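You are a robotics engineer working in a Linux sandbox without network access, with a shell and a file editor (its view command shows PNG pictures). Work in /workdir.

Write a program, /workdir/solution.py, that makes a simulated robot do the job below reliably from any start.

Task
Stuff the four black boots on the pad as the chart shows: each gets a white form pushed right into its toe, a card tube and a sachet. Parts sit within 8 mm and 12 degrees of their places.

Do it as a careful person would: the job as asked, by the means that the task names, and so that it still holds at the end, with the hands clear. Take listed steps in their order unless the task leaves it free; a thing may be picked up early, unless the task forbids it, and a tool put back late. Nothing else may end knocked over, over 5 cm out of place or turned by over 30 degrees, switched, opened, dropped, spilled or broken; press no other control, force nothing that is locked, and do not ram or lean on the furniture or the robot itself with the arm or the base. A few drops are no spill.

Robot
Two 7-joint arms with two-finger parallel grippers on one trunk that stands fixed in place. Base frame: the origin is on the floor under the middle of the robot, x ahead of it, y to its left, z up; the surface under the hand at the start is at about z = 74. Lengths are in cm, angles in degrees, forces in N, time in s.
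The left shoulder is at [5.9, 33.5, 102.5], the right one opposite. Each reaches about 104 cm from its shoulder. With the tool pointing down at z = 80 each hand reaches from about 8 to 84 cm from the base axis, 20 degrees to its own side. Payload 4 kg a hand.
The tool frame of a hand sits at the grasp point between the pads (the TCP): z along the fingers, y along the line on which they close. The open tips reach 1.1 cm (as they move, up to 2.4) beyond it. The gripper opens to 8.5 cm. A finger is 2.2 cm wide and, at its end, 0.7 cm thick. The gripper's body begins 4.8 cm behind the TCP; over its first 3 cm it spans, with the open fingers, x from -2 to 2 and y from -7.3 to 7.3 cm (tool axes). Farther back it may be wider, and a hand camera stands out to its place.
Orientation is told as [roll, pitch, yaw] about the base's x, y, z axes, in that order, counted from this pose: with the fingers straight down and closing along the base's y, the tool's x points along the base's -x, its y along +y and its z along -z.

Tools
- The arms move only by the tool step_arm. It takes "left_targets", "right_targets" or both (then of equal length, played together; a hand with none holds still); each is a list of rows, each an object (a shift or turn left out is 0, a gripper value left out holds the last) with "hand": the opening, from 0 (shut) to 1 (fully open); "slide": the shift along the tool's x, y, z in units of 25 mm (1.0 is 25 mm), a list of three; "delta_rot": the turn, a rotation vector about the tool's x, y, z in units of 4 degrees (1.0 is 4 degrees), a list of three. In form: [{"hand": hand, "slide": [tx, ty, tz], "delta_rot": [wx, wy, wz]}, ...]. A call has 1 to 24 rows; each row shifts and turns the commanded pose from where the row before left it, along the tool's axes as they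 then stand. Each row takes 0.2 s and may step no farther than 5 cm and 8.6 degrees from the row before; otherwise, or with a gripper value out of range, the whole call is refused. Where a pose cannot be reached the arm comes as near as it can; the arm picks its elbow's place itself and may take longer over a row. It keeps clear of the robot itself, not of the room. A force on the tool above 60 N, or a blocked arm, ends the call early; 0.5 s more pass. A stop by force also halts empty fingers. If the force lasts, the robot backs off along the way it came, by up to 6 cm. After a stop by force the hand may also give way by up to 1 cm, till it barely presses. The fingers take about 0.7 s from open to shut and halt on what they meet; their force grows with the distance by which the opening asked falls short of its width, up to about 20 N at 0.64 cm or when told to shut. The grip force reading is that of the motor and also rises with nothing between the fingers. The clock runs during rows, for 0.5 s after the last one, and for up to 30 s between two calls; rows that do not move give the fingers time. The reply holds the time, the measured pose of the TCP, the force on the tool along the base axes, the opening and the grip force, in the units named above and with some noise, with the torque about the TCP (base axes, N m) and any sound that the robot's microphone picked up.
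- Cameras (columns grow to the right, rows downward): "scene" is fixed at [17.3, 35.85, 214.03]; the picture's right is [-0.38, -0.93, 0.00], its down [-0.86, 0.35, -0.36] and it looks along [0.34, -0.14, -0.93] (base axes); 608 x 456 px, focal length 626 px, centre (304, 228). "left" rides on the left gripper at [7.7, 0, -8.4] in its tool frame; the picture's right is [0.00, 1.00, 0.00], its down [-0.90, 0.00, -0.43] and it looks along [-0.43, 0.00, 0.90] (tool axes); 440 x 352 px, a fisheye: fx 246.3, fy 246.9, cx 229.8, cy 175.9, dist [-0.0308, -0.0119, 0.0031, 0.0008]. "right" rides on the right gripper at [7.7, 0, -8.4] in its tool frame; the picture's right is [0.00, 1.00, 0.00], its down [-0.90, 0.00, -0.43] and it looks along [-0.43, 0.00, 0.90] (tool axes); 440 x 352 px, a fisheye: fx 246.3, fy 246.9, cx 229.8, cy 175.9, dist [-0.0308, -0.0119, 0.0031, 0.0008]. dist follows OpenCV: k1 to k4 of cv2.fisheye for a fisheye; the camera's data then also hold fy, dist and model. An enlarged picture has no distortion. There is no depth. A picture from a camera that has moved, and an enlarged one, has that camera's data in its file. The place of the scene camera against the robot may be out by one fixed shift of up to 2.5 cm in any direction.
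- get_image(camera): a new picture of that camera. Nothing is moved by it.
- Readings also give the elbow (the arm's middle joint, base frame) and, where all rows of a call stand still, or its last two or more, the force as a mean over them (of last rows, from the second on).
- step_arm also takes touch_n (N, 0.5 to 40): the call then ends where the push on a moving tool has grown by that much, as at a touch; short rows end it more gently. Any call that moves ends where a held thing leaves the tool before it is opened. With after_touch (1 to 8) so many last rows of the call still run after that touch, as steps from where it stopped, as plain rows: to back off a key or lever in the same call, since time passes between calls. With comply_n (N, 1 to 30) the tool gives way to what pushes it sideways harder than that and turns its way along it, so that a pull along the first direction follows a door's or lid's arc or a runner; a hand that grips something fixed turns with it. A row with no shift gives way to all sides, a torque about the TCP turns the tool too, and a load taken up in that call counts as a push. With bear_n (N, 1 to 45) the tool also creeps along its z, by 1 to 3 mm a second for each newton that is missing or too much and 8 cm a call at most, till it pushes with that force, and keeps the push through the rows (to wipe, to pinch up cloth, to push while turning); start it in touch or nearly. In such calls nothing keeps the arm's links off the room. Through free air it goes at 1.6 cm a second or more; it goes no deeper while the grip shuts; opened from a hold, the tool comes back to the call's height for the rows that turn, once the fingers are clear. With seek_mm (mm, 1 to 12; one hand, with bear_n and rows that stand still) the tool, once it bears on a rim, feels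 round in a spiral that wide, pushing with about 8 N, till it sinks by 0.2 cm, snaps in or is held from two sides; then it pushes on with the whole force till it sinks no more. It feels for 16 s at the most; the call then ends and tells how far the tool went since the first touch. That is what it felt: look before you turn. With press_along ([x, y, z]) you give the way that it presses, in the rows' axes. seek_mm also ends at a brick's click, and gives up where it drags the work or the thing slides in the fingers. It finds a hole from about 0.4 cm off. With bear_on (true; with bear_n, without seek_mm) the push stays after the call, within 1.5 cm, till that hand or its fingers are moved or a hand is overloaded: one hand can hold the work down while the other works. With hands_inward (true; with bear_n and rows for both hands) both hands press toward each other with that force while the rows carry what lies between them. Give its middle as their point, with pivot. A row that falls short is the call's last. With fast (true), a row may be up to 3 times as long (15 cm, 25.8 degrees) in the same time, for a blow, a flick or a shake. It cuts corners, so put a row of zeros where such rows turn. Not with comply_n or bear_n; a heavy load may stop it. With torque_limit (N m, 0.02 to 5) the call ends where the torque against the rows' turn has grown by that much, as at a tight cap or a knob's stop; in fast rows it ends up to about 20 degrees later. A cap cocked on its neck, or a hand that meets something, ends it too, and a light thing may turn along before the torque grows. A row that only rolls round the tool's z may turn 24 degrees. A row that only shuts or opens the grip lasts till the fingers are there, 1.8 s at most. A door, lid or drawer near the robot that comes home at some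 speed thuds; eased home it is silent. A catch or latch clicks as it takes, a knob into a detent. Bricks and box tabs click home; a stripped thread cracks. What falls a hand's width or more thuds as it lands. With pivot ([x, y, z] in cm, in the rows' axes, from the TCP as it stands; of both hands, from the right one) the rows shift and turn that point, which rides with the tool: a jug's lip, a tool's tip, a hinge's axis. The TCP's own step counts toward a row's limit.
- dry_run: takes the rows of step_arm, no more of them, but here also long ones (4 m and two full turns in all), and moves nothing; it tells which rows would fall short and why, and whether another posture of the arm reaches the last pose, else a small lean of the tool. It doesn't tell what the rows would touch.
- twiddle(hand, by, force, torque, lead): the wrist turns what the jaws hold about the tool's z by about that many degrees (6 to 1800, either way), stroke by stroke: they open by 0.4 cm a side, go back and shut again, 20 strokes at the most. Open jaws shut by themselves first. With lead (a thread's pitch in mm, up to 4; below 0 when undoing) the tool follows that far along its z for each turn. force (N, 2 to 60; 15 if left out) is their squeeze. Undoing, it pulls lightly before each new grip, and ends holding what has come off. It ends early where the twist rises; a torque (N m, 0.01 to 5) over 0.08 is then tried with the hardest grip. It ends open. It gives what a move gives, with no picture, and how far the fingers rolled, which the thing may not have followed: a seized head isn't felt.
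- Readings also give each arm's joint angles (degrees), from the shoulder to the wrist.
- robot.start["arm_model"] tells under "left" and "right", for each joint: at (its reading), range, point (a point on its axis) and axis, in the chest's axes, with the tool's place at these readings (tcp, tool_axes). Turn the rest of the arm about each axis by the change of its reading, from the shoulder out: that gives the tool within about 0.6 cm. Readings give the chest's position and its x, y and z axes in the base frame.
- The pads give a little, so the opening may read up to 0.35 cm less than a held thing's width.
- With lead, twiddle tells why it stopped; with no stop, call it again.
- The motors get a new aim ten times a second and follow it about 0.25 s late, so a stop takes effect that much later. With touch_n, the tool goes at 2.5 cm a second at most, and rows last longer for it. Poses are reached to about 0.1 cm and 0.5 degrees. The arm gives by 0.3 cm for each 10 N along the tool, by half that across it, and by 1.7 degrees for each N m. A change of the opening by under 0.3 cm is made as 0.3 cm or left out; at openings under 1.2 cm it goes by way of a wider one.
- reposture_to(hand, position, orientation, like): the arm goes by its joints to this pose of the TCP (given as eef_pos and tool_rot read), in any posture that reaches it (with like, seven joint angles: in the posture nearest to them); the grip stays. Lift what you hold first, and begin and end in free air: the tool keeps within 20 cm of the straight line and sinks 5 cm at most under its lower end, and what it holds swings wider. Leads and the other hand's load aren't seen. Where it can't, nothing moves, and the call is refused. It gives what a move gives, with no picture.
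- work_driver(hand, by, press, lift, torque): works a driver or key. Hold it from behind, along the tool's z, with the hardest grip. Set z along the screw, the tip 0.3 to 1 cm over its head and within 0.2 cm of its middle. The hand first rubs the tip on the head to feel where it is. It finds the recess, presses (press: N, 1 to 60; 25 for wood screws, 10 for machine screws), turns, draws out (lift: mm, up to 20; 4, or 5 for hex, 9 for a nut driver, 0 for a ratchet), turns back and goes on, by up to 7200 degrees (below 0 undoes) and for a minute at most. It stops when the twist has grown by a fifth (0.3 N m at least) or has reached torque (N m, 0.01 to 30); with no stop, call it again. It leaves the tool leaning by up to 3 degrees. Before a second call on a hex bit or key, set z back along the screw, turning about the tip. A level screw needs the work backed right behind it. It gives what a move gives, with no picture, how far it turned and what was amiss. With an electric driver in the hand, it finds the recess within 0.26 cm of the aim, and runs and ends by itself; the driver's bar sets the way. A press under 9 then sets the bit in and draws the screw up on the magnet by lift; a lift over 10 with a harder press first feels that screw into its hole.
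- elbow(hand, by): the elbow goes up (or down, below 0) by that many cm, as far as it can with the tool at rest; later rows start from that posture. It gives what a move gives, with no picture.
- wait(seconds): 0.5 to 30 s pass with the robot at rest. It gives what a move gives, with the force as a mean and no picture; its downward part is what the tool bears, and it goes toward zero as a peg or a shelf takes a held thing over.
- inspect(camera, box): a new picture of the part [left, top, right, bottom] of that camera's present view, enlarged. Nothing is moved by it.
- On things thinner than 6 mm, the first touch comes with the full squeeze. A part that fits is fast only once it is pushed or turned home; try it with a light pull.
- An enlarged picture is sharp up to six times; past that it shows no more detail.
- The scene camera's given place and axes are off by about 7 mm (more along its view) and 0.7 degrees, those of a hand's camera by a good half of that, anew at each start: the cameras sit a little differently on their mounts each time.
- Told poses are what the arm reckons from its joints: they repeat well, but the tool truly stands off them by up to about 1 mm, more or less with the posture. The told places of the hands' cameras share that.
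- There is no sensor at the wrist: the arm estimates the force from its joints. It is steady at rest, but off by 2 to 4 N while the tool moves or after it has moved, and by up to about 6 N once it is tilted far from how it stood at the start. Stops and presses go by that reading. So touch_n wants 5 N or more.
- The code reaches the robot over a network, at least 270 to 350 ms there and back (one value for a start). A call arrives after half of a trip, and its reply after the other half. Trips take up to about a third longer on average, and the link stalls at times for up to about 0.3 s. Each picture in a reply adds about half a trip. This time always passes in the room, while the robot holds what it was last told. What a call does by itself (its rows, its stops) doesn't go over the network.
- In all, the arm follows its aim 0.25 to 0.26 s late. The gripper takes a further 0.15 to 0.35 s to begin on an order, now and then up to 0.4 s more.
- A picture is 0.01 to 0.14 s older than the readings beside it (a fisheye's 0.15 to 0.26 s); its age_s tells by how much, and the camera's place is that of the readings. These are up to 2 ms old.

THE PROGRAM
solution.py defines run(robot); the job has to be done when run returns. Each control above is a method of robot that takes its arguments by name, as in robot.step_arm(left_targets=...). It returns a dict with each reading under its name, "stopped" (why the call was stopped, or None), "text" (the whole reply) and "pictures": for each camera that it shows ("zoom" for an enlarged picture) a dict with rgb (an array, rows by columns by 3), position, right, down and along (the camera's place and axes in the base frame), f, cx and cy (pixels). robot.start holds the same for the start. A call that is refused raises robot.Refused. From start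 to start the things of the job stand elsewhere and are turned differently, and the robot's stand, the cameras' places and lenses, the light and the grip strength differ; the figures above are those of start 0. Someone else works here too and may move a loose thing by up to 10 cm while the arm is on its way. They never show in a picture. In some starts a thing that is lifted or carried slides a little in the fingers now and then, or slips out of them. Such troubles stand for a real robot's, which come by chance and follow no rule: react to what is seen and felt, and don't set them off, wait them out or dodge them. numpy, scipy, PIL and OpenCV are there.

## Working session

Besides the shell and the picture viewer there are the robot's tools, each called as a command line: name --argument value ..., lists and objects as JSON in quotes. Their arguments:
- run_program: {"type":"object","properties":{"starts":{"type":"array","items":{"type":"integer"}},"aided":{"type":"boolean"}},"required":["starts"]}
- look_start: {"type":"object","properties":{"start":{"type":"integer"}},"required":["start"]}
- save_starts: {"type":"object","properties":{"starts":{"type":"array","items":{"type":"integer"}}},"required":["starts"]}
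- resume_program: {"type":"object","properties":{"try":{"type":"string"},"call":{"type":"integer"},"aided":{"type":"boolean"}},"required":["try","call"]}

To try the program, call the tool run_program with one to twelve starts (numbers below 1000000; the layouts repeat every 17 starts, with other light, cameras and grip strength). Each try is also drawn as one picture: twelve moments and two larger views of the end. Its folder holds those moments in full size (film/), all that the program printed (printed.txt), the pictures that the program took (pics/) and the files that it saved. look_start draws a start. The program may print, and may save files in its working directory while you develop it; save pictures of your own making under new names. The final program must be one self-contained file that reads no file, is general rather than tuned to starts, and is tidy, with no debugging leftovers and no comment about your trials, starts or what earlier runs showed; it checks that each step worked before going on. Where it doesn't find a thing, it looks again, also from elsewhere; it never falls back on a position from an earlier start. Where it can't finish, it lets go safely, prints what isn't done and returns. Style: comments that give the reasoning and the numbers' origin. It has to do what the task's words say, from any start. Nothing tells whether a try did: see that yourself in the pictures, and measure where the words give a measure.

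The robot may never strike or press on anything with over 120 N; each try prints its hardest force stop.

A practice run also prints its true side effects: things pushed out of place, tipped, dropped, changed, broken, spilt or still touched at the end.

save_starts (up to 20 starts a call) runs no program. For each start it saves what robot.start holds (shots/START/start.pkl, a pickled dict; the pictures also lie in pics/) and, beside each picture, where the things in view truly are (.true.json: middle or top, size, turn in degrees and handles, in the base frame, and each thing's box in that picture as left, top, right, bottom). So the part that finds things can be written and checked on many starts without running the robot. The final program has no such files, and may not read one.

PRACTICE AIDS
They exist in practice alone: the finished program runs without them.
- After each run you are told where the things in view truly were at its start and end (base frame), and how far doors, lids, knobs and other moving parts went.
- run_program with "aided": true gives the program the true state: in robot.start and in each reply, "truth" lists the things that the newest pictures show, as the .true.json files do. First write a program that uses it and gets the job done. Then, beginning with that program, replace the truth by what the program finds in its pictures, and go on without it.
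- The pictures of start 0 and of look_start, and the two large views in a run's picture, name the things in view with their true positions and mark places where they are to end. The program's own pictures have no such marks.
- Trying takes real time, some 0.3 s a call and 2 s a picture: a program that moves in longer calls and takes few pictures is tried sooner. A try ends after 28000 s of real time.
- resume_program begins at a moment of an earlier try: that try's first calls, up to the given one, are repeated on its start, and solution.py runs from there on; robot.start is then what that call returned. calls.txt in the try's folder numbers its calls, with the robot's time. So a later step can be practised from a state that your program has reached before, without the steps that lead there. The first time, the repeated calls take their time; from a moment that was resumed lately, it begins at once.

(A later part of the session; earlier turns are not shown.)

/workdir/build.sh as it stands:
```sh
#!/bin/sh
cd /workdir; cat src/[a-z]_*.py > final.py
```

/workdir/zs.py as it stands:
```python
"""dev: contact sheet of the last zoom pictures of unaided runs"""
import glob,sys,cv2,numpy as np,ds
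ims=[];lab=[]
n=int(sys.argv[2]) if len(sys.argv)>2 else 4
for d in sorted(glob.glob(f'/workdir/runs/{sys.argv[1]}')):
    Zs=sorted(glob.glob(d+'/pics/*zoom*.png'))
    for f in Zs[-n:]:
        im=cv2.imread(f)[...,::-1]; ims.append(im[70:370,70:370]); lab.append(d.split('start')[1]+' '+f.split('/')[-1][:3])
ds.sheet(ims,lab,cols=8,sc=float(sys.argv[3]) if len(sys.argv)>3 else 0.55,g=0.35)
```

```bash
cd /workdir && ./build.sh && cp final.py solution.py && wc -l solution.py && python -c "import ast;ast.parse(open('solution.py').read())" && python zs.py '055*' 4
```

```text
1696 solution.py
```

View /workdir/v/a.png

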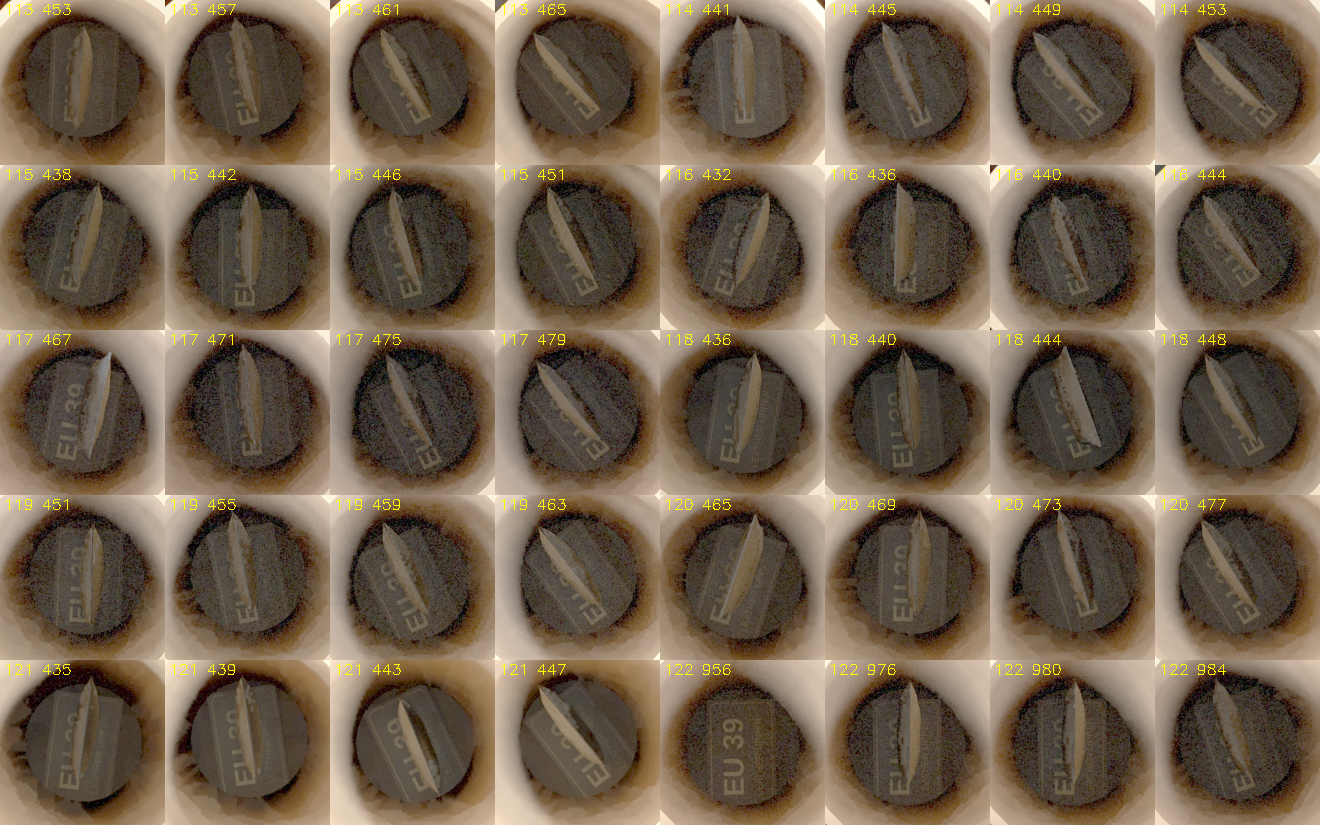

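run_program --starts '[122,321,281,298,247,264,263,329,275,250,302,300]'

```text
start 122: the program ran to its end; ended at 939 s after 421 calls; force stops 0; side effects: none; picture: runs/064_start122/film.png
truly, at the start (base frame, cm): marked boot pad middle [49.9, 15.7, 74.2], turned -88.0 degrees; left black boot middle [49.3, 33.8, 84.2], turned 2.0 degrees; right black boot middle [49.6, 22.7, 84.2], turned 2.0 degrees; left black boot middle [50.0, 8.6, 84.2], turned 2.0 degrees; right black boot middle [50.3, -2.5, 84.2], turned 2.0 degrees; white shoe form middle [42.0, 47.6, 78.9], turned 7.0 degrees; card tube middle [54.2, -16.6, 82.0], turned -111.0 degrees; silica gel sachet middle [39.4, -17.9, 77.1], turned -102.0 degrees; white shoe form middle [42.4, 62.3, 78.9], turned -1.0 degrees; card tube middle [63.4, -31.1, 82.0], turned -89.0 degrees; silica gel sachet middle [38.0, -25.0, 77.1], turned -102.0 degrees; white shoe form middle [65.0, 47.4, 78.9], turned -2.0 degrees; card tube middle [71.7, -10.7, 82.0], turned 166.0 degrees; silica gel sachet middle [44.3, -18.9, 77.1], turned -102.0 degrees; white shoe form middle [68.8, 60.9, 78.9], turned 4.0 degrees; card tube middle [73.7, -20.0, 82.0], turned 107.0 degrees
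truly, at the end (base frame, cm): marked boot pad middle [50.0, 15.7, 74.2], turned -88.0 degrees; left black boot middle [49.4, 33.8, 84.2], turned 2.0 degrees; right black boot middle [49.7, 22.7, 84.2], turned 2.0 degrees; left black boot middle [50.1, 8.7, 84.2], turned 1.0 degrees; right black boot middle [50.4, -2.3, 84.2], turned 0.0 degrees; white shoe form middle [54.4, -2.3, 81.4], turned 1.0 degrees; card tube middle [41.4, 33.7, 85.7], turned -95.0 degrees; silica gel sachet middle [42.9, -2.4, 80.3], turned -179.0 degrees; white shoe form middle [53.2, 34.1, 81.4], turned 1.0 degrees; card tube middle [42.5, -2.5, 85.7], turned -88.0 degrees; white shoe form middle [53.6, 22.7, 81.4], turned 3.0 degrees; card tube middle [41.7, 22.4, 85.7], turned -163.0 degrees; white shoe form middle [54.0, 8.9, 81.4], turned 0.0 degrees; card tube middle [42.2, 8.5, 85.7], turned 108.0 degrees; link plate middle [40.2, 76.6, 77.2], turned 0.0 degrees; left sole middle [52.4, -60.9, 76.7], turned 0.0 degrees
Done: each boot has its form, tube and sachet.

start 321: the program ran to its end; ended at 902 s after 422 calls; force stops 0; side effects: none; picture: runs/064_start321/film.png
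truly, at the start (base frame, cm): marked boot pad middle [51.0, 22.4, 74.2], turned -89.0 degrees; left black boot middle [50.7, 40.5, 84.2], turned 1.0 degrees; right black boot middle [50.9, 29.4, 84.2], turned 1.0 degrees; left black boot middle [51.0, 15.4, 84.2], turned 1.0 degrees; right black boot middle [51.2, 4.2, 84.2], turned 1.0 degrees; white shoe form middle [43.1, 52.9, 78.9], turned 1.0 degrees; card tube middle [58.7, -12.0, 82.0], turned -122.0 degrees; silica gel sachet middle [34.2, -7.9, 77.1], turned -92.0 degrees; white shoe form middle [40.4, 62.9, 78.9], turned 1.0 degrees; card tube middle [47.8, -24.2, 82.0], turned 28.0 degrees; silica gel sachet middle [34.0, -15.1, 77.1], turned -92.0 degrees; white shoe form middle [68.0, 53.3, 78.9], turned 2.0 degrees; card tube middle [71.8, -4.6, 82.0], turned -73.0 degrees; silica gel sachet middle [39.2, -8.0, 77.1], turned -92.0 degrees; white shoe form middle [61.2, 65.5, 78.9], turned -26.0 degrees; card tube middle [65.9, -28.6, 82.0], turned 87.0 degrees
truly, at the end (base frame, cm): marked boot pad middle [51.1, 22.4, 74.2], turned -89.0 degrees; left black boot middle [50.7, 40.5, 84.2], turned 1.0 degrees; right black boot middle [50.9, 29.4, 84.2], turned 1.0 degrees; left black boot middle [51.1, 15.4, 84.2], turned 1.0 degrees; right black boot middle [51.2, 4.2, 84.2], turned 1.0 degrees; card tube middle [42.8, 40.4, 85.7], turned -104.0 degrees; silica gel sachet middle [43.6, 3.9, 80.3], turned -178.0 degrees; card tube middle [43.4, 15.5, 85.7], turned 88.0 degrees; white shoe form middle [55.1, 15.4, 81.4], turned 0.0 degrees; card tube middle [42.8, 29.1, 85.7], turned -87.0 degrees; white shoe form middle [55.1, 4.2, 81.4], turned 2.0 degrees; card tube middle [43.2, 4.0,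 85.7], turned 84.0 degrees; link plate middle [40.2, 81.6, 77.2], turned 0.0 degrees; left sole middle [52.5, -55.9, 76.7], turned 0.0 degrees; size plug middle [47.7, 81.8, 76.3], turned -90.0 degrees; link pin middle [39.5, 86.7, 77.4], turned -90.0 degrees
Done: each boot has its form, tube and sachet.

start 281: the program ran to its end; ended at 822 s after 404 calls; force stops 0; side effects: none; picture: runs/064_start281/film.png
truly, at the start (base frame, cm): marked boot pad middle [53.9, 21.8, 74.2], turned -87.0 degrees; left black boot middle [52.9, 39.9, 84.2], turned 3.0 degrees; right black boot middle [53.5, 28.8, 84.2], turned 3.0 degrees; left black boot middle [54.1, 14.8, 84.2], turned 3.0 degrees; right black boot middle [54.6, 3.6, 84.2], turned 3.0 degrees; white shoe form middle [46.7, 53.0, 78.9], turned -1.0 degrees; card tube middle [66.6, -11.9, 82.0], turned -79.0 degrees; silica gel sachet middle [42.0, -13.1, 77.1], turned -60.0 degrees; white shoe form middle [46.1, 67.1, 78.9], turned 2.0 degrees; card tube middle [63.4, -23.3, 82.0], turned 99.0 degrees; silica gel sachet middle [45.5, -19.3, 77.1], turned -60.0 degrees; white shoe form middle [68.4, 53.7, 78.9], turned 1.0 degrees; card tube middle [77.6, -4.5, 82.0], turned 178.0 degrees; silica gel sachet middle [46.3, -10.6, 77.1], turned -60.0 degrees; white shoe form middle [66.4, 68.1, 78.9], turned 24.0 degrees; card tube middle [81.2, -13.4, 82.0], turned -50.0 degrees
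truly, at the end (base frame, cm): marked boot pad middle [53.9, 21.8, 74.2], turned -87.0 degrees; left black boot middle [53.0, 39.9, 84.2], turned 3.0 degrees; right black boot middle [53.5, 28.8, 84.2], turned 3.0 degrees; left black boot middle [54.1, 14.8, 84.2], turned 3.0 degrees; right black boot middle [54.6, 3.6, 84.2], turned 3.0 degrees; card tube middle [45.2, 39.8, 85.7], turned -93.0 degrees; card tube middle [46.3, 14.4, 85.7], turned 102.0 degrees; white shoe form middle [58.7, 3.9, 81.4], turned 4.0 degrees; card tube middle [45.5, 28.5, 85.7], turned 166.0 degrees; silica gel sachet middle [47.1, 3.2, 80.3], turned -177.0 degrees; white shoe form middle [57.8, 14.9, 81.4], turned 5.0 degrees; card tube middle [46.7, 3.1, 85.7], turned -77.0 degrees; link plate middle [45.2, 81.6, 77.2], turned 0.0 degrees; left sole middle [57.4, -55.9, 76.7], turned 0.0 degrees; size plug middle [52.7, 81.8, 76.3], turned -90.0 degrees; link pin middle [44.5, 86.6, 77.4], turned -90.0 degrees
Done: each boot has its form, tube and sachet.

start 298: the program ran to its end; ended at 954 s after 458 calls; force stops 0; side effects: none; picture: runs/064_start298/film.png
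truly, at the start (base frame, cm): marked boot pad middle [53.9, 21.8, 74.2], turned -87.0 degrees; left black boot middle [52.9, 39.9, 84.2], turned 3.0 degrees; right black boot middle [53.5, 28.8, 84.2], turned 3.0 degrees; left black boot middle [54.1, 14.8, 84.2], turned 3.0 degrees; right black boot middle [54.6, 3.6, 84.2], turned 3.0 degrees; white shoe form middle [46.7, 53.0, 78.9], turned -1.0 degrees; card tube middle [66.6, -11.9, 82.0], turned -79.0 degrees; silica gel sachet middle [42.0, -13.1, 77.1], turned -60.0 degrees; white shoe form middle [46.1, 67.1, 78.9], turned 2.0 degrees; card tube middle [63.4, -23.3, 82.0], turned 99.0 degrees; silica gel sachet middle [45.5, -19.3, 77.1], turned -60.0 degrees; white shoe form middle [68.4, 53.7, 78.9], turned 1.0 degrees; card tube middle [77.6, -4.5, 82.0], turned 178.0 degrees; silica gel sachet middle [46.3, -10.6, 77.1], turned -60.0 degrees; white shoe form middle [66.4, 68.1, 78.9], turned 24.0 degrees; card tube middle [81.2, -13.4, 82.0], turned -50.0 degrees
truly, at the end (base frame, cm): marked boot pad middle [53.9, 21.8, 74.2], turned -87.0 degrees; left black boot middle [53.0, 39.9, 84.2], turned 3.0 degrees; right black boot middle [53.5, 28.9, 84.2], turned 2.0 degrees; left black boot middle [54.2, 14.8, 84.2], turned 3.0 degrees; right black boot middle [54.6, 3.5, 84.2], turned 1.0 degrees; white shoe form middle [57.3, 28.8, 81.4], turned 3.0 degrees; card tube middle [45.0, 39.6, 85.7], turned -92.0 degrees; silica gel sachet middle [46.8, 14.4, 80.3], turned -177.0 degrees; white shoe form middle [56.9, 40.1, 81.4], turned 2.0 degrees; card tube middle [46.4, 14.4, 85.7], turned 102.0 degrees; white shoe form middle [58.4, 3.5, 81.4], turned 2.0 degrees; card tube middle [45.5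, 28.7, 85.7], turned 166.0 degrees; silica gel sachet middle [47.0, 3.4, 80.3], turned -178.0 degrees; white shoe form middle [57.9, 15.1, 81.4], turned 3.0 degrees; card tube middle [46.6, 3.4, 85.7], turned -78.0 degrees; link plate middle [45.2, 81.6, 77.2], turned 0.0 degrees
Done: each boot has its form, tube and sachet.

start 247: the program ran to its end; ended at 744 s after 299 calls; force stops 0; side effects: none; picture: runs/064_start247/film.png
truly, at the start (base frame, cm): marked boot pad middle [53.9, 21.8, 74.2], turned -87.0 degrees; left black boot middle [52.9, 39.9, 84.2], turned 3.0 degrees; right black boot middle [53.5, 28.8, 84.2], turned 3.0 degrees; left black boot middle [54.1, 14.8, 84.2], turned 3.0 degrees; right black boot middle [54.6, 3.6, 84.2], turned 3.0 degrees; white shoe form middle [46.7, 53.0, 78.9], turned -1.0 degrees; card tube middle [66.6, -11.9, 82.0], turned -79.0 degrees; silica gel sachet middle [42.0, -13.1, 77.1], turned -60.0 degrees; white shoe form middle [46.1, 67.1, 78.9], turned 2.0 degrees; card tube middle [63.4, -23.3, 82.0], turned 99.0 degrees; silica gel sachet middle [45.5, -19.3, 77.1], turned -60.0 degrees; white shoe form middle [68.4, 53.7, 78.9], turned 1.0 degrees; card tube middle [77.6, -4.5, 82.0], turned 178.0 degrees; silica gel sachet middle [46.3, -10.6, 77.1], turned -60.0 degrees; white shoe form middle [66.4, 68.1, 78.9], turned 24.0 degrees; card tube middle [81.2, -13.4, 82.0], turned -50.0 degrees
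truly, at the end (base frame, cm): marked boot pad middle [53.9, 21.8, 74.2], turned -87.0 degrees; left black boot middle [53.0, 40.0, 84.2], turned 2.0 degrees; right black boot middle [53.5, 28.8, 84.2], turned 3.0 degrees; left black boot middle [54.1, 14.8, 84.2], turned 3.0 degrees; right black boot middle [54.6, 3.6, 84.2], turned 3.0 degrees; white shoe form middle [46.7, 53.0, 78.9], turned -1.0 degrees; card tube middle [44.8, 40.0, 85.7], turned -93.0 degrees; silica gel sachet middle [42.0, -13.1, 77.1], turned -60.0 degrees; white shoe form middle [56.9, 40.1, 81.4], turned 2.0 degrees; card tube middle [63.4, -23.3, 82.0], turned 99.0 degrees; silica gel sachet middle [45.5, -19.4, 77.1], turned -60.0 degrees; white shoe form middle [42.2, 61.5, 78.9], turned 11.0 degrees; card tube middle [77.6, -4.5, 82.0], turned 178.0 degrees; silica gel sachet middle [45.1, 39.8, 80.3], turned -178.0 degrees; white shoe form middle [66.4, 68.1, 78.9], turned 24.0 degrees; card tube middle [81.2, -13.4, 82.0], turned -50.0 degrees
Trouble: no arm gets at the form.
Trouble: no arm gets at the form.
Trouble: no arm gets at the form.
Trouble: no arm gets at the form.
Trouble: no arm gets at the form.
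Trouble: no arm gets at the form.
Not done: boot 2 from the left, from the form on; boot 3 from the left, from the form on; boot 4 from the left, from the form on.

start 264: the program ran to its end; ended at 862 s after 407 calls; force stops 0; side effects: none; picture: runs/064_start264/film.png
truly, at the start (base frame, cm): marked boot pad middle [53.9, 21.8, 74.2], turned -87.0 degrees; left black boot middle [52.9, 39.9, 84.2], turned 3.0 degrees; right black boot middle [53.5, 28.8, 84.2], turned 3.0 degrees; left black boot middle [54.1, 14.8, 84.2], turned 3.0 degrees; right black boot middle [54.6, 3.6, 84.2], turned 3.0 degrees; white shoe form middle [46.7, 53.0, 78.9], turned -1.0 degrees; card tube middle [66.6, -11.9, 82.0], turned -79.0 degrees; silica gel sachet middle [42.0, -13.1, 77.1], turned -60.0 degrees; white shoe form middle [46.1, 67.1, 78.9], turned 2.0 degrees; card tube middle [63.4, -23.3, 82.0], turned 99.0 degrees; silica gel sachet middle [45.5, -19.3, 77.1], turned -60.0 degrees; white shoe form middle [68.4, 53.7, 78.9], turned 1.0 degrees; card tube middle [77.6, -4.5, 82.0], turned 178.0 degrees; silica gel sachet middle [46.3, -10.6, 77.1], turned -60.0 degrees; white shoe form middle [66.4, 68.1, 78.9], turned 24.0 degrees; card tube middle [81.2, -13.4, 82.0], turned -50.0 degrees
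truly, at the end (base frame, cm): marked boot pad middle [53.9, 21.7, 74.2], turned -87.0 degrees; left black boot middle [53.0, 39.9, 84.2], turned 3.0 degrees; right black boot middle [53.5, 28.7, 84.2], turned 3.0 degrees; left black boot middle [54.1, 14.8, 84.2], turned 2.0 degrees; right black boot middle [54.7, 3.6, 84.2], turned 2.0 degrees; white shoe form middle [57.3, 28.9, 81.4], turned 3.0 degrees; card tube middle [44.9, 39.8, 85.7], turned -93.0 degrees; white shoe form middle [56.8, 39.9, 81.4], turned 5.0 degrees; card tube middle [46.2, 14.5, 85.7], turned 102.0 degrees; white shoe form middle [58.5, 3.8, 81.4], turned 5.0 degrees; card tube middle [45.8, 28.2, 85.7], turned 168.0 degrees; silica gel sachet middle [47.0, 3.0, 80.3], turned -178.0 degrees; white shoe form middle [58.2, 15.0, 81.4], turned 0.0 degrees; card tube middle [46.6, 3.0, 85.7], turned -77.0 degrees; link plate middle [45.2, 81.6, 77.2], turned 0.0 degrees; left sole middle [57.4, -55.9, 76.7], turned 0.0 degrees
Done: each boot has its form, tube and sachet.

start 263: the program ran to its end; ended at 814 s after 402 calls; force stops 0; side effects: none; picture: runs/064_start263/film.png
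truly, at the start (base frame, cm): marked boot pad middle [57.2, 21.5, 74.2], turned -90.0 degrees; left black boot middle [57.1, 39.7, 84.2], turned 0.0 degrees; right black boot middle [57.1, 28.5, 84.2], turned 0.0 degrees; left black boot middle [57.1, 14.5, 84.2], turned 0.0 degrees; right black boot middle [57.1, 3.3, 84.2], turned 0.0 degrees; white shoe form middle [45.7, 51.8, 78.9], turned -1.0 degrees; card tube middle [60.9, -11.5, 82.0], turned -163.0 degrees; silica gel sachet middle [42.1, -15.9, 77.1], turned -85.0 degrees; white shoe form middle [45.5, 63.5, 78.9], turned -16.0 degrees; card tube middle [60.2, -24.5, 82.0], turned -81.0 degrees; silica gel sachet middle [42.7, -23.1, 77.1], turned -85.0 degrees; white shoe form middle [67.6, 53.9, 78.9], turned 2.0 degrees; card tube middle [85.5, -3.2, 82.0], turned -133.0 degrees; silica gel sachet middle [47.1, -15.5, 77.1], turned -85.0 degrees; white shoe form middle [64.0, 64.3, 78.9], turned -4.0 degrees; card tube middle [78.4, -19.4, 82.0], turned -69.0 degrees
truly, at the end (base frame, cm): marked boot pad middle [57.2, 21.5, 74.2], turned -90.0 degrees; left black boot middle [57.1, 39.7, 84.2], turned 0.0 degrees; right black boot middle [57.1, 28.5, 84.2], turned 0.0 degrees; left black boot middle [57.1, 14.5, 84.2], turned 0.0 degrees; right black boot middle [57.1, 3.3, 84.2], turned 0.0 degrees; card tube middle [49.3, 39.6, 85.7], turned -119.0 degrees; silica gel sachet middle [49.4, 3.2, 80.3], turned -179.0 degrees; card tube middle [49.2, 28.5, 85.7], turned -96.0 degrees; white shoe form middle [61.0, 14.6, 81.4], turned -1.0 degrees; card tube middle [49.2, 3.3, 85.7], turned 167.0 degrees; white shoe form middle [61.0, 3.4, 81.4], turned 0.0 degrees; card tube middle [49.2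, 14.5, 85.7], turned -40.0 degrees; left sole middle [57.4, -55.9, 76.7], turned 0.0 degrees
Done: each boot has its form, tube and sachet.

start 329: the program ran to its end; ended at 897 s after 440 calls; force stops 0; side effects: none; picture: runs/064_start329/film.png
truly, at the start (base frame, cm): marked boot pad middle [53.6, 16.8, 74.2], turned -89.0 degrees; left black boot middle [53.1, 34.9, 84.2], turned 1.0 degrees; right black boot middle [53.4, 23.8, 84.2], turned 1.0 degrees; left black boot middle [53.7, 9.7, 84.2], turned 1.0 degrees; right black boot middle [54.0, -1.4, 84.2], turned 1.0 degrees; white shoe form middle [40.1, 48.2, 78.9], turned 3.0 degrees; card tube middle [55.3, -17.4, 82.0], turned 152.0 degrees; silica gel sachet middle [37.0, -14.5, 77.1], turned -99.0 degrees; white shoe form middle [41.2, 59.7, 78.9], turned -2.0 degrees; card tube middle [47.7, -31.9, 82.0], turned -139.0 degrees; silica gel sachet middle [35.8, -21.6, 77.1], turned -99.0 degrees; white shoe form middle [62.3, 48.9, 78.9], turned 3.0 degrees; card tube middle [67.2, -13.8, 82.0], turned 19.0 degrees; silica gel sachet middle [41.9, -15.3, 77.1], turned -99.0 degrees; white shoe form middle [66.8, 59.1, 78.9], turned 10.0 degrees; card tube middle [66.0, -29.5, 82.0], turned -71.0 degrees
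truly, at the end (base frame, cm): marked boot pad middle [53.6, 16.7, 74.2], turned -89.0 degrees; left black boot middle [53.1, 34.9, 84.2], turned 2.0 degrees; right black boot middle [53.4, 23.8, 84.2], turned 1.0 degrees; left black boot middle [53.7, 9.7, 84.2], turned 1.0 degrees; right black boot middle [54.0, -1.4, 84.2], turned 1.0 degrees; white shoe form middle [56.9, 35.0, 81.4], turned 2.0 degrees; card tube middle [45.1, 34.9, 85.7], turned -164.0 degrees; silica gel sachet middle [46.3, -1.6, 80.3], turned -179.0 degrees; white shoe form middle [57.3, 23.7, 81.4], turned 3.0 degrees; card tube middle [45.6, 9.4, 85.7], turned -134.0 degrees; silica gel sachet middle [45.6, 23.7, 80.3], turned -178.0 degrees; white shoe form middle [57.8, 9.8, 81.4], turned 0.0 degrees; card tube middle [45.3, 23.6, 85.7], turned 17.0 degrees; silica gel sachet middle [45.9, 9.2, 80.3], turned -178.0 degrees; white shoe form middle [57.7, -1.4, 81.4], turned 2.0 degrees; card tube middle [45.9, -1.6, 85.7], turned -178.0 degrees
Trouble: the tube slipped out.
Done: each boot has its form, tube and sachet.

start 275: the program ran to its end; ended at 909 s after 441 calls; force stops 0; side effects: none; picture: runs/064_start275/film.png
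truly, at the start (base frame, cm): marked boot pad middle [49.9, 15.7, 74.2], turned -88.0 degrees; left black boot middle [49.3, 33.8, 84.2], turned 2.0 degrees; right black boot middle [49.6, 22.7, 84.2], turned 2.0 degrees; left black boot middle [50.0, 8.6, 84.2], turned 2.0 degrees; right black boot middle [50.3, -2.5, 84.2], turned 2.0 degrees; white shoe form middle [42.0, 47.6, 78.9], turned 7.0 degrees; card tube middle [54.2, -16.6, 82.0], turned -111.0 degrees; silica gel sachet middle [39.4, -17.9, 77.1], turned -102.0 degrees; white shoe form middle [42.4, 62.3, 78.9], turned -1.0 degrees; card tube middle [63.4, -31.1, 82.0], turned -89.0 degrees; silica gel sachet middle [38.0, -25.0, 77.1], turned -102.0 degrees; white shoe form middle [65.0, 47.4, 78.9], turned -2.0 degrees; card tube middle [71.7, -10.7, 82.0], turned 166.0 degrees; silica gel sachet middle [44.3, -18.9, 77.1], turned -102.0 degrees; white shoe form middle [68.8, 60.9, 78.9], turned 4.0 degrees; card tube middle [73.7, -20.0, 82.0], turned 107.0 degrees
truly, at the end (base frame, cm): marked boot pad middle [49.9, 15.7, 74.2], turned -88.0 degrees; left black boot middle [49.3, 33.8, 84.2], turned 2.0 degrees; right black boot middle [49.7, 22.7, 84.2], turned 2.0 degrees; left black boot middle [50.0, 8.6, 84.2], turned 2.0 degrees; right black boot middle [50.5, -2.3, 84.2], turned 0.0 degrees; white shoe form middle [54.3, -2.3, 81.4], turned 1.0 degrees; card tube middle [41.6, 33.7, 85.7], turned -95.0 degrees; silica gel sachet middle [43.0, -2.5, 80.3], turned -180.0 degrees; card tube middle [42.6, -2.5, 85.7], turned -89.0 degrees; card tube middle [41.6, 22.4, 85.7], turned -163.0 degrees; white shoe form middle [54.0, 8.7, 81.4], turned 1.0 degrees; card tube middle [42.2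, 8.5, 85.7], turned 76.0 degrees; link plate middle [40.2, 76.6, 77.2], turned 0.0 degrees; left sole middle [52.4, -60.9, 76.7], turned 0.0 degrees; thumb screw middle [47.7, 86.0, 77.4], turned -90.0 degrees; steel thimble middle [47.7, 81.3, 76.4], turned -90.0 degrees
Trouble: the tube slipped out.
Done: each boot has its form, tube and sachet.

start 250: the program ran to its end; ended at 871 s after 413 calls; force stops 0; side effects: none; picture: runs/064_start250/film.png
truly, at the start (base frame, cm): marked boot pad middle [46.1, 12.3, 74.2], turned -90.0 degrees; left black boot middle [46.0, 30.5, 84.2], turned 0.0 degrees; right black boot middle [46.0, 19.3, 84.2], turned 0.0 degrees; left black boot middle [46.0, 5.3, 84.2], turned 0.0 degrees; right black boot middle [46.1, -5.9, 84.2], turned 0.0 degrees; white shoe form middle [37.4, 42.6, 78.9], turned 1.0 degrees; card tube middle [58.8, -21.4, 82.0], turned -115.0 degrees; silica gel sachet middle [35.0, -19.7, 77.1], turned -99.0 degrees; white shoe form middle [35.8, 54.9, 78.9], turned -16.0 degrees; card tube middle [48.9, -27.8, 82.0], turned -29.0 degrees; silica gel sachet middle [33.8, -26.8, 77.1], turned -99.0 degrees; white shoe form middle [55.4, 43.0, 78.9], turned 3.0 degrees; card tube middle [74.2, -15.1, 82.0], turned 80.0 degrees; silica gel sachet middle [39.9, -20.5, 77.1], turned -99.0 degrees; white shoe form middle [60.0, 55.6, 78.9], turned -8.0 degrees; card tube middle [55.2, -37.5, 82.0], turned -30.0 degrees
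truly, at the end (base frame, cm): marked boot pad middle [46.2, 12.3, 74.2], turned -90.0 degrees; left black boot middle [46.0, 30.5, 84.2], turned 0.0 degrees; right black boot middle [46.1, 19.3, 84.2], turned 0.0 degrees; left black boot middle [46.1, 5.3, 84.2], turned 0.0 degrees; right black boot middle [46.1, -5.6, 84.2], turned -2.0 degrees; white shoe form middle [50.1, -5.6, 81.4], turned -1.0 degrees; card tube middle [37.9, 30.7, 85.7], turned -113.0 degrees; silica gel sachet middle [38.6, -5.3, 80.3], turned 179.0 degrees; white shoe form middle [50.1, 30.5, 81.4], turned -1.0 degrees; card tube middle [38.2, 19.3, 85.7], turned -28.0 degrees; white shoe form middle [49.9, 19.2, 81.4], turned 2.0 degrees; card tube middle [38.3, 5.5, 85.7], turned 36.0 degrees; white shoe form middle [50.0, 5.3, 81.4], turned 0.0 degrees; card tube middle [38.2, -5.4, 85.7], turned -31.0 degrees; link plate middle [35.2, 71.6, 77.2], turned 0.0 degrees; left sole middle [47.5, -65.9, 76.7], turned 0.0 degrees
Done: each boot has its form, tube and sachet.

start 302: the program ran to its end; ended at 823 s after 405 calls; force stops 0; side effects: none; picture: runs/064_start302/film.png
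truly, at the start (base frame, cm): marked boot pad middle [62.7, 20.4, 74.2], turned -96.0 degrees; left black boot middle [64.4, 38.5, 84.2], turned -6.0 degrees; right black boot middle [63.3, 27.4, 84.2], turned -6.0 degrees; left black boot middle [61.9, 13.4, 84.2], turned -6.0 degrees; right black boot middle [60.9, 2.3, 84.2], turned -6.0 degrees; white shoe form middle [51.0, 52.6, 78.9], turned 2.0 degrees; card tube middle [64.7, -13.0, 82.0], turned 173.0 degrees; silica gel sachet middle [48.4, -13.1, 77.1], turned -85.0 degrees; white shoe form middle [50.4, 61.8, 78.9], turned -2.0 degrees; card tube middle [61.6, -32.4, 82.0], turned -7.0 degrees; silica gel sachet middle [49.0, -20.3, 77.1], turned -85.0 degrees; white shoe form middle [71.7, 53.3, 78.9], turned -8.0 degrees; card tube middle [83.6, -12.8, 82.0], turned -150.0 degrees; silica gel sachet middle [53.4, -12.7, 77.1], turned -85.0 degrees; white shoe form middle [68.9, 68.4, 78.9], turned 33.0 degrees; card tube middle [78.8, -26.8, 82.0], turned 1.0 degrees
truly, at the end (base frame, cm): marked boot pad middle [62.7, 20.4, 74.2], turned -96.0 degrees; left black boot middle [64.4, 38.5, 84.2], turned -6.0 degrees; right black boot middle [63.3, 27.4, 84.2], turned -6.0 degrees; left black boot middle [62.0, 13.4, 84.2], turned -5.0 degrees; right black boot middle [60.9, 2.3, 84.2], turned -6.0 degrees; white shoe form middle [68.4, 38.1, 81.4], turned -6.0 degrees; card tube middle [56.4, 39.4, 85.7], turned 152.0 degrees; silica gel sachet middle [53.5, 3.0, 80.3], turned 175.0 degrees; white shoe form middle [67.6, 27.2, 81.4], turned -3.0 degrees; card tube middle [55.6, 27.9, 85.7], turned 46.0 degrees; silica gel sachet middle [56.0, 27.8, 80.3], turned 175.0 degrees; white shoe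 form middle [64.9, 1.9, 81.4], turned -3.0 degrees; card tube middle [53.1, 3.0, 85.7], turned 175.0 degrees; silica gel sachet middle [54.5, 14.2, 80.3], turned 175.0 degrees; white shoe form middle [66.0, 12.8, 81.4], turned -6.0 degrees; card tube middle [54.2, 14.1, 85.7], turned 25.0 degrees
Done: each boot has its form, tube and sachet.

start 300: the program ran to its end; ended at 842 s after 420 calls; force stops 0; side effects: none; picture: runs/064_start300/film.png
truly, at the start (base frame, cm): marked boot pad middle [55.0, 16.5, 74.2], turned -90.0 degrees; left black boot middle [54.9, 34.7, 84.2], turned 0.0 degrees; right black boot middle [54.9, 23.6, 84.2], turned 0.0 degrees; left black boot middle [54.9, 9.5, 84.2], turned 0.0 degrees; right black boot middle [54.9, -1.6, 84.2], turned 0.0 degrees; white shoe form middle [42.1, 48.4, 78.9], turned -3.0 degrees; card tube middle [54.2, -19.6, 82.0], turned -83.0 degrees; silica gel sachet middle [40.5, -16.7, 77.1], turned -101.0 degrees; white shoe form middle [41.5, 59.6, 78.9], turned -7.0 degrees; card tube middle [63.0, -21.1, 82.0], turned -173.0 degrees; silica gel sachet middle [39.1, -23.8, 77.1], turned -101.0 degrees; white shoe form middle [62.5, 47.0, 78.9], turned -4.0 degrees; card tube middle [62.8, -12.4, 82.0], turned -137.0 degrees; silica gel sachet middle [45.4, -17.7, 77.1], turned -101.0 degrees; white shoe form middle [62.7, 58.4, 78.9], turned -5.0 degrees; card tube middle [62.2, -36.2, 82.0], turned -24.0 degrees
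truly, at the end (base frame, cm): marked boot pad middle [55.0, 16.5, 74.2], turned -90.0 degrees; left black boot middle [55.0, 34.7, 84.2], turned 0.0 degrees; right black boot middle [55.0, 23.6, 84.2], turned 0.0 degrees; left black boot middle [55.0, 9.6, 84.2], turned 0.0 degrees; right black boot middle [54.9, -1.6, 84.2], turned 0.0 degrees; white shoe form middle [58.8, 23.5, 81.4], turned 1.0 degrees; card tube middle [46.9, 23.5, 85.7], turned -113.0 degrees; silica gel sachet middle [47.4, -1.7, 80.3], turned 180.0 degrees; white shoe form middle [59.0, 34.8, 81.4], turned -2.0 degrees; card tube middle [47.2, 9.7, 85.7], turned -172.0 degrees; white shoe form middle [58.8, 9.7, 81.4], turned -1.0 degrees; card tube middle [47.0, 34.8, 85.7], turned -137.0 degrees; white shoe form middle [58.8, -1.6, 81.4], turned 1.0 degrees; card tube middle [47.0, -1.8, 85.7], turned -23.0 degrees; link plate middle [40.2, 76.6, 77.2], turned 0.0 degrees; left sole middle [52.4, -60.9, 76.7], turned 0.0 degrees
Done: each boot has its form, tube and sachet.
```

View /workdir/runs/064_start247/film.png

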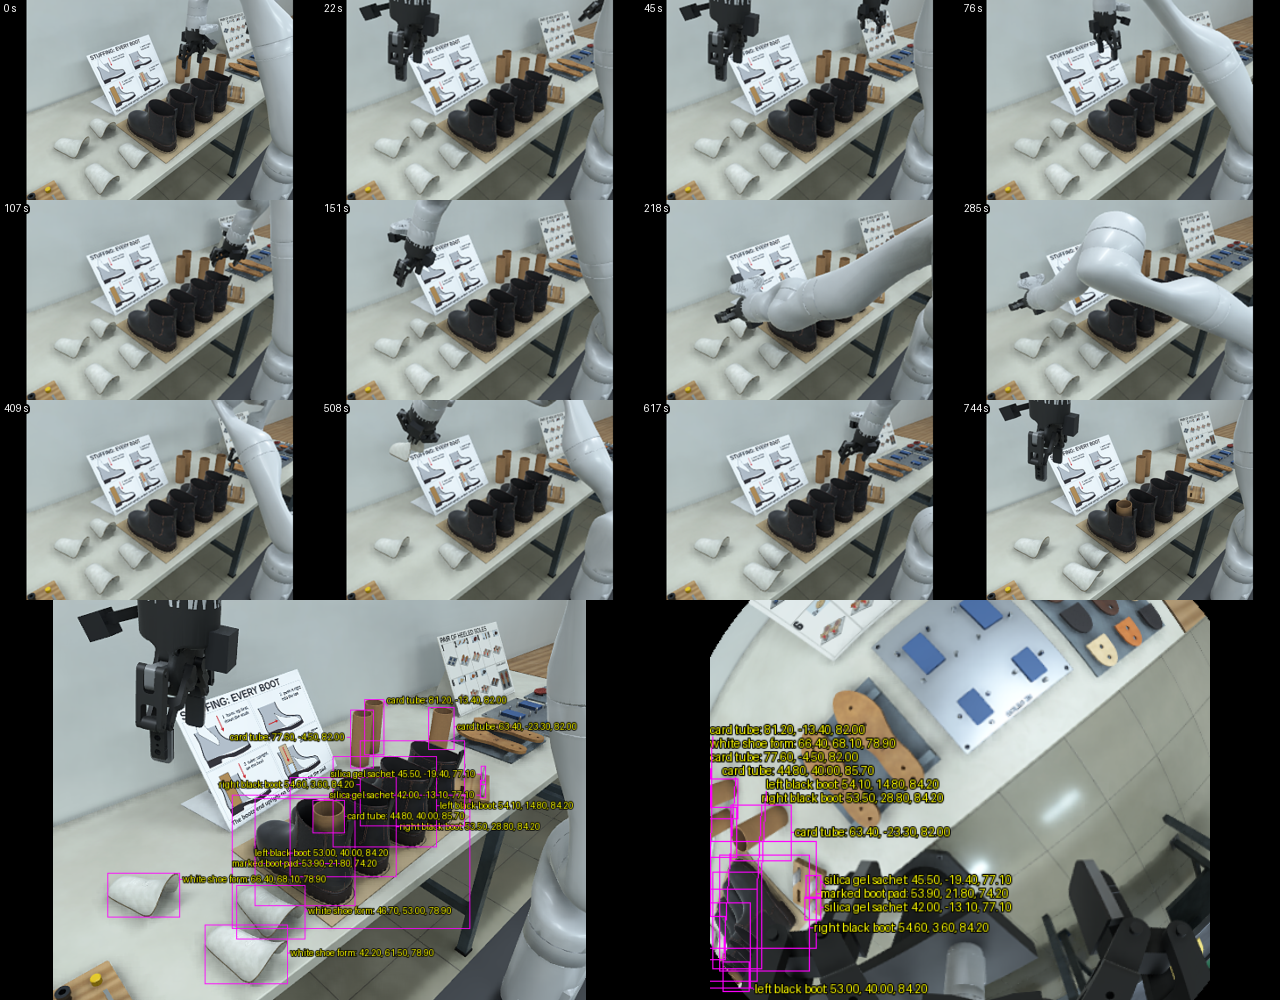

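```bash
cd /workdir && ls src && wc -l src/*.py && cat runs/064_start247/calls.txt | cut -c1-110 | head -150
```

```text
a_a_doc.py
a_base.py
b_arm.py
d_view.py
e_shapes.py
f_things.py
g_grips.py
h_job.py
    8 src/a_a_doc.py
  129 src/a_base.py
  225 src/b_arm.py
  323 src/d_view.py
  136 src/e_shapes.py
  244 src/f_things.py
   49 src/g_grips.py
  582 src/h_job.py
 1696 total
1 0.2 s dry_run
2 0.6 s dry_run
3 6.2 s step_arm
4 8.9 s step_arm
5 9.9 s step_arm
6 11.4 s reposture_to
7 11.7 s dry_run
8 16.6 s step_arm
9 17.0 s get_image
10 17.5 s dry_run
11 20.7 s step_arm
12 21.1 s get_image
13 21.6 s dry_run
14 24.9 s step_arm
15 25.3 s get_image
16 25.8 s dry_run
17 31.5 s step_arm
18 33.1 s step_arm
19 33.5 s get_image
20 34.0 s dry_run
21 39.5 s step_arm
22 39.8 s get_image
23 40.4 s dry_run
24 44.2 s step_arm
25 44.6 s get_image
26 47.7 s dry_run
27 52.1 s step_arm
28 53.3 s step_arm
29 56.7 s reposture_to
30 57.0 s dry_run
31 61.3 s step_arm
32 61.7 s get_image
33 62.2 s dry_run
34 65.4 s step_arm
35 65.8 s get_image
36 66.3 s dry_run
37 69.6 s step_arm
38 69.9 s get_image
39 70.5 s dry_run
40 76.2 s step_arm
41 77.9 s step_arm
42 78.2 s get_image
43 78.8 s dry_run
44 84.3 s step_arm
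45 84.7 s get_image
46 85.2 s dry_run
47 89.1 s step_arm
48 89.4 s get_image
49 101.5 s dry_run
50 106.8 s step_arm
51 107.1 s get_image
52 108.0 s dry_run
53 110.0 s step_arm
54 110.3 s get_image
55 111.2 s dry_run
56 113.4 s step_arm
57 113.8 s get_image
58 114.6 s dry_run
59 116.8 s step_arm
60 117.1 s get_image
61 133.1 s dry_run
62 135.6 s step_arm
63 135.9 s get_image
64 136.5 s dry_run
65 139.1 s step_arm
66 139.5 s get_image
67 150.9 s dry_run
68 153.6 s step_arm
69 153.9 s get_image
70 154.5 s dry_run
71 157.3 s step_arm
72 158.6 s step_arm
73 158.9 s get_image
74 159.5 s dry_run
75 163.9 s step_arm
76 165.5 s step_arm
77 165.9 s get_image
78 166.5 s dry_run
79 171.2 s step_arm
80 172.4 s step_arm
81 172.7 s get_image
82 203.3 s dry_run
83 207.9 s step_arm
84 208.3 s get_image
85 208.8 s dry_run
86 212.8 s step_arm
87 213.2 s get_image
88 213.8 s dry_run
89 218.4 s step_arm
90 220.6 s step_arm
91 220.9 s get_image
92 221.5 s dry_run
93 228.2 s step_arm
94 232.3 s elbow
95 233.7 s step_arm
96 234.0 s get_image
97 264.6 s dry_run
98 269.6 s step_arm
99 269.9 s get_image
100 270.5 s dry_run
101 273.6 s step_arm
102 275.1 s step_arm
103 275.4 s get_image
104 285.4 s dry_run
105 290.1 s step_arm
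106 290.5 s get_image
107 291.0 s dry_run
108 295.2 s step_arm
109 296.7 s step_arm
110 297.0 s get_image
111 297.6 s dry_run
112 302.6 s step_arm
113 303.9 s step_arm
114 304.2 s get_image
115 304.8 s dry_run
116 309.3 s step_arm
117 310.5 s step_arm
118 310.9 s get_image
119 341.4 s dry_run
120 345.4 s step_arm
121 345.7 s get_image
122 346.3 s dry_run
123 351.1 s step_arm
124 351.5 s get_image
125 352.0 s dry_run
126 352.4 s dry_run
127 354.4 s step_arm
128 361.6 s reposture_to
129 361.9 s dry_run
130 362.3 s dry_run
131 363.4 s step_arm
132 364.1 s dry_run
133 364.5 s dry_run
134 364.9 s dry_run
135 369.3 s step_arm
136 370.7 s step_arm
137 371.1 s get_image
138 371.7 s dry_run
139 376.8 s step_arm
140 378.2 s step_arm
141 378.6 s get_image
142 409.1 s dry_run
143 413.5 s step_arm
144 413.9 s get_image
145 414.7 s dry_run
146 420.6 s step_arm
147 422.2 s step_arm
148 422.6 s get_image
149 424.2 s step_arm
150 429.1 s step_arm
```

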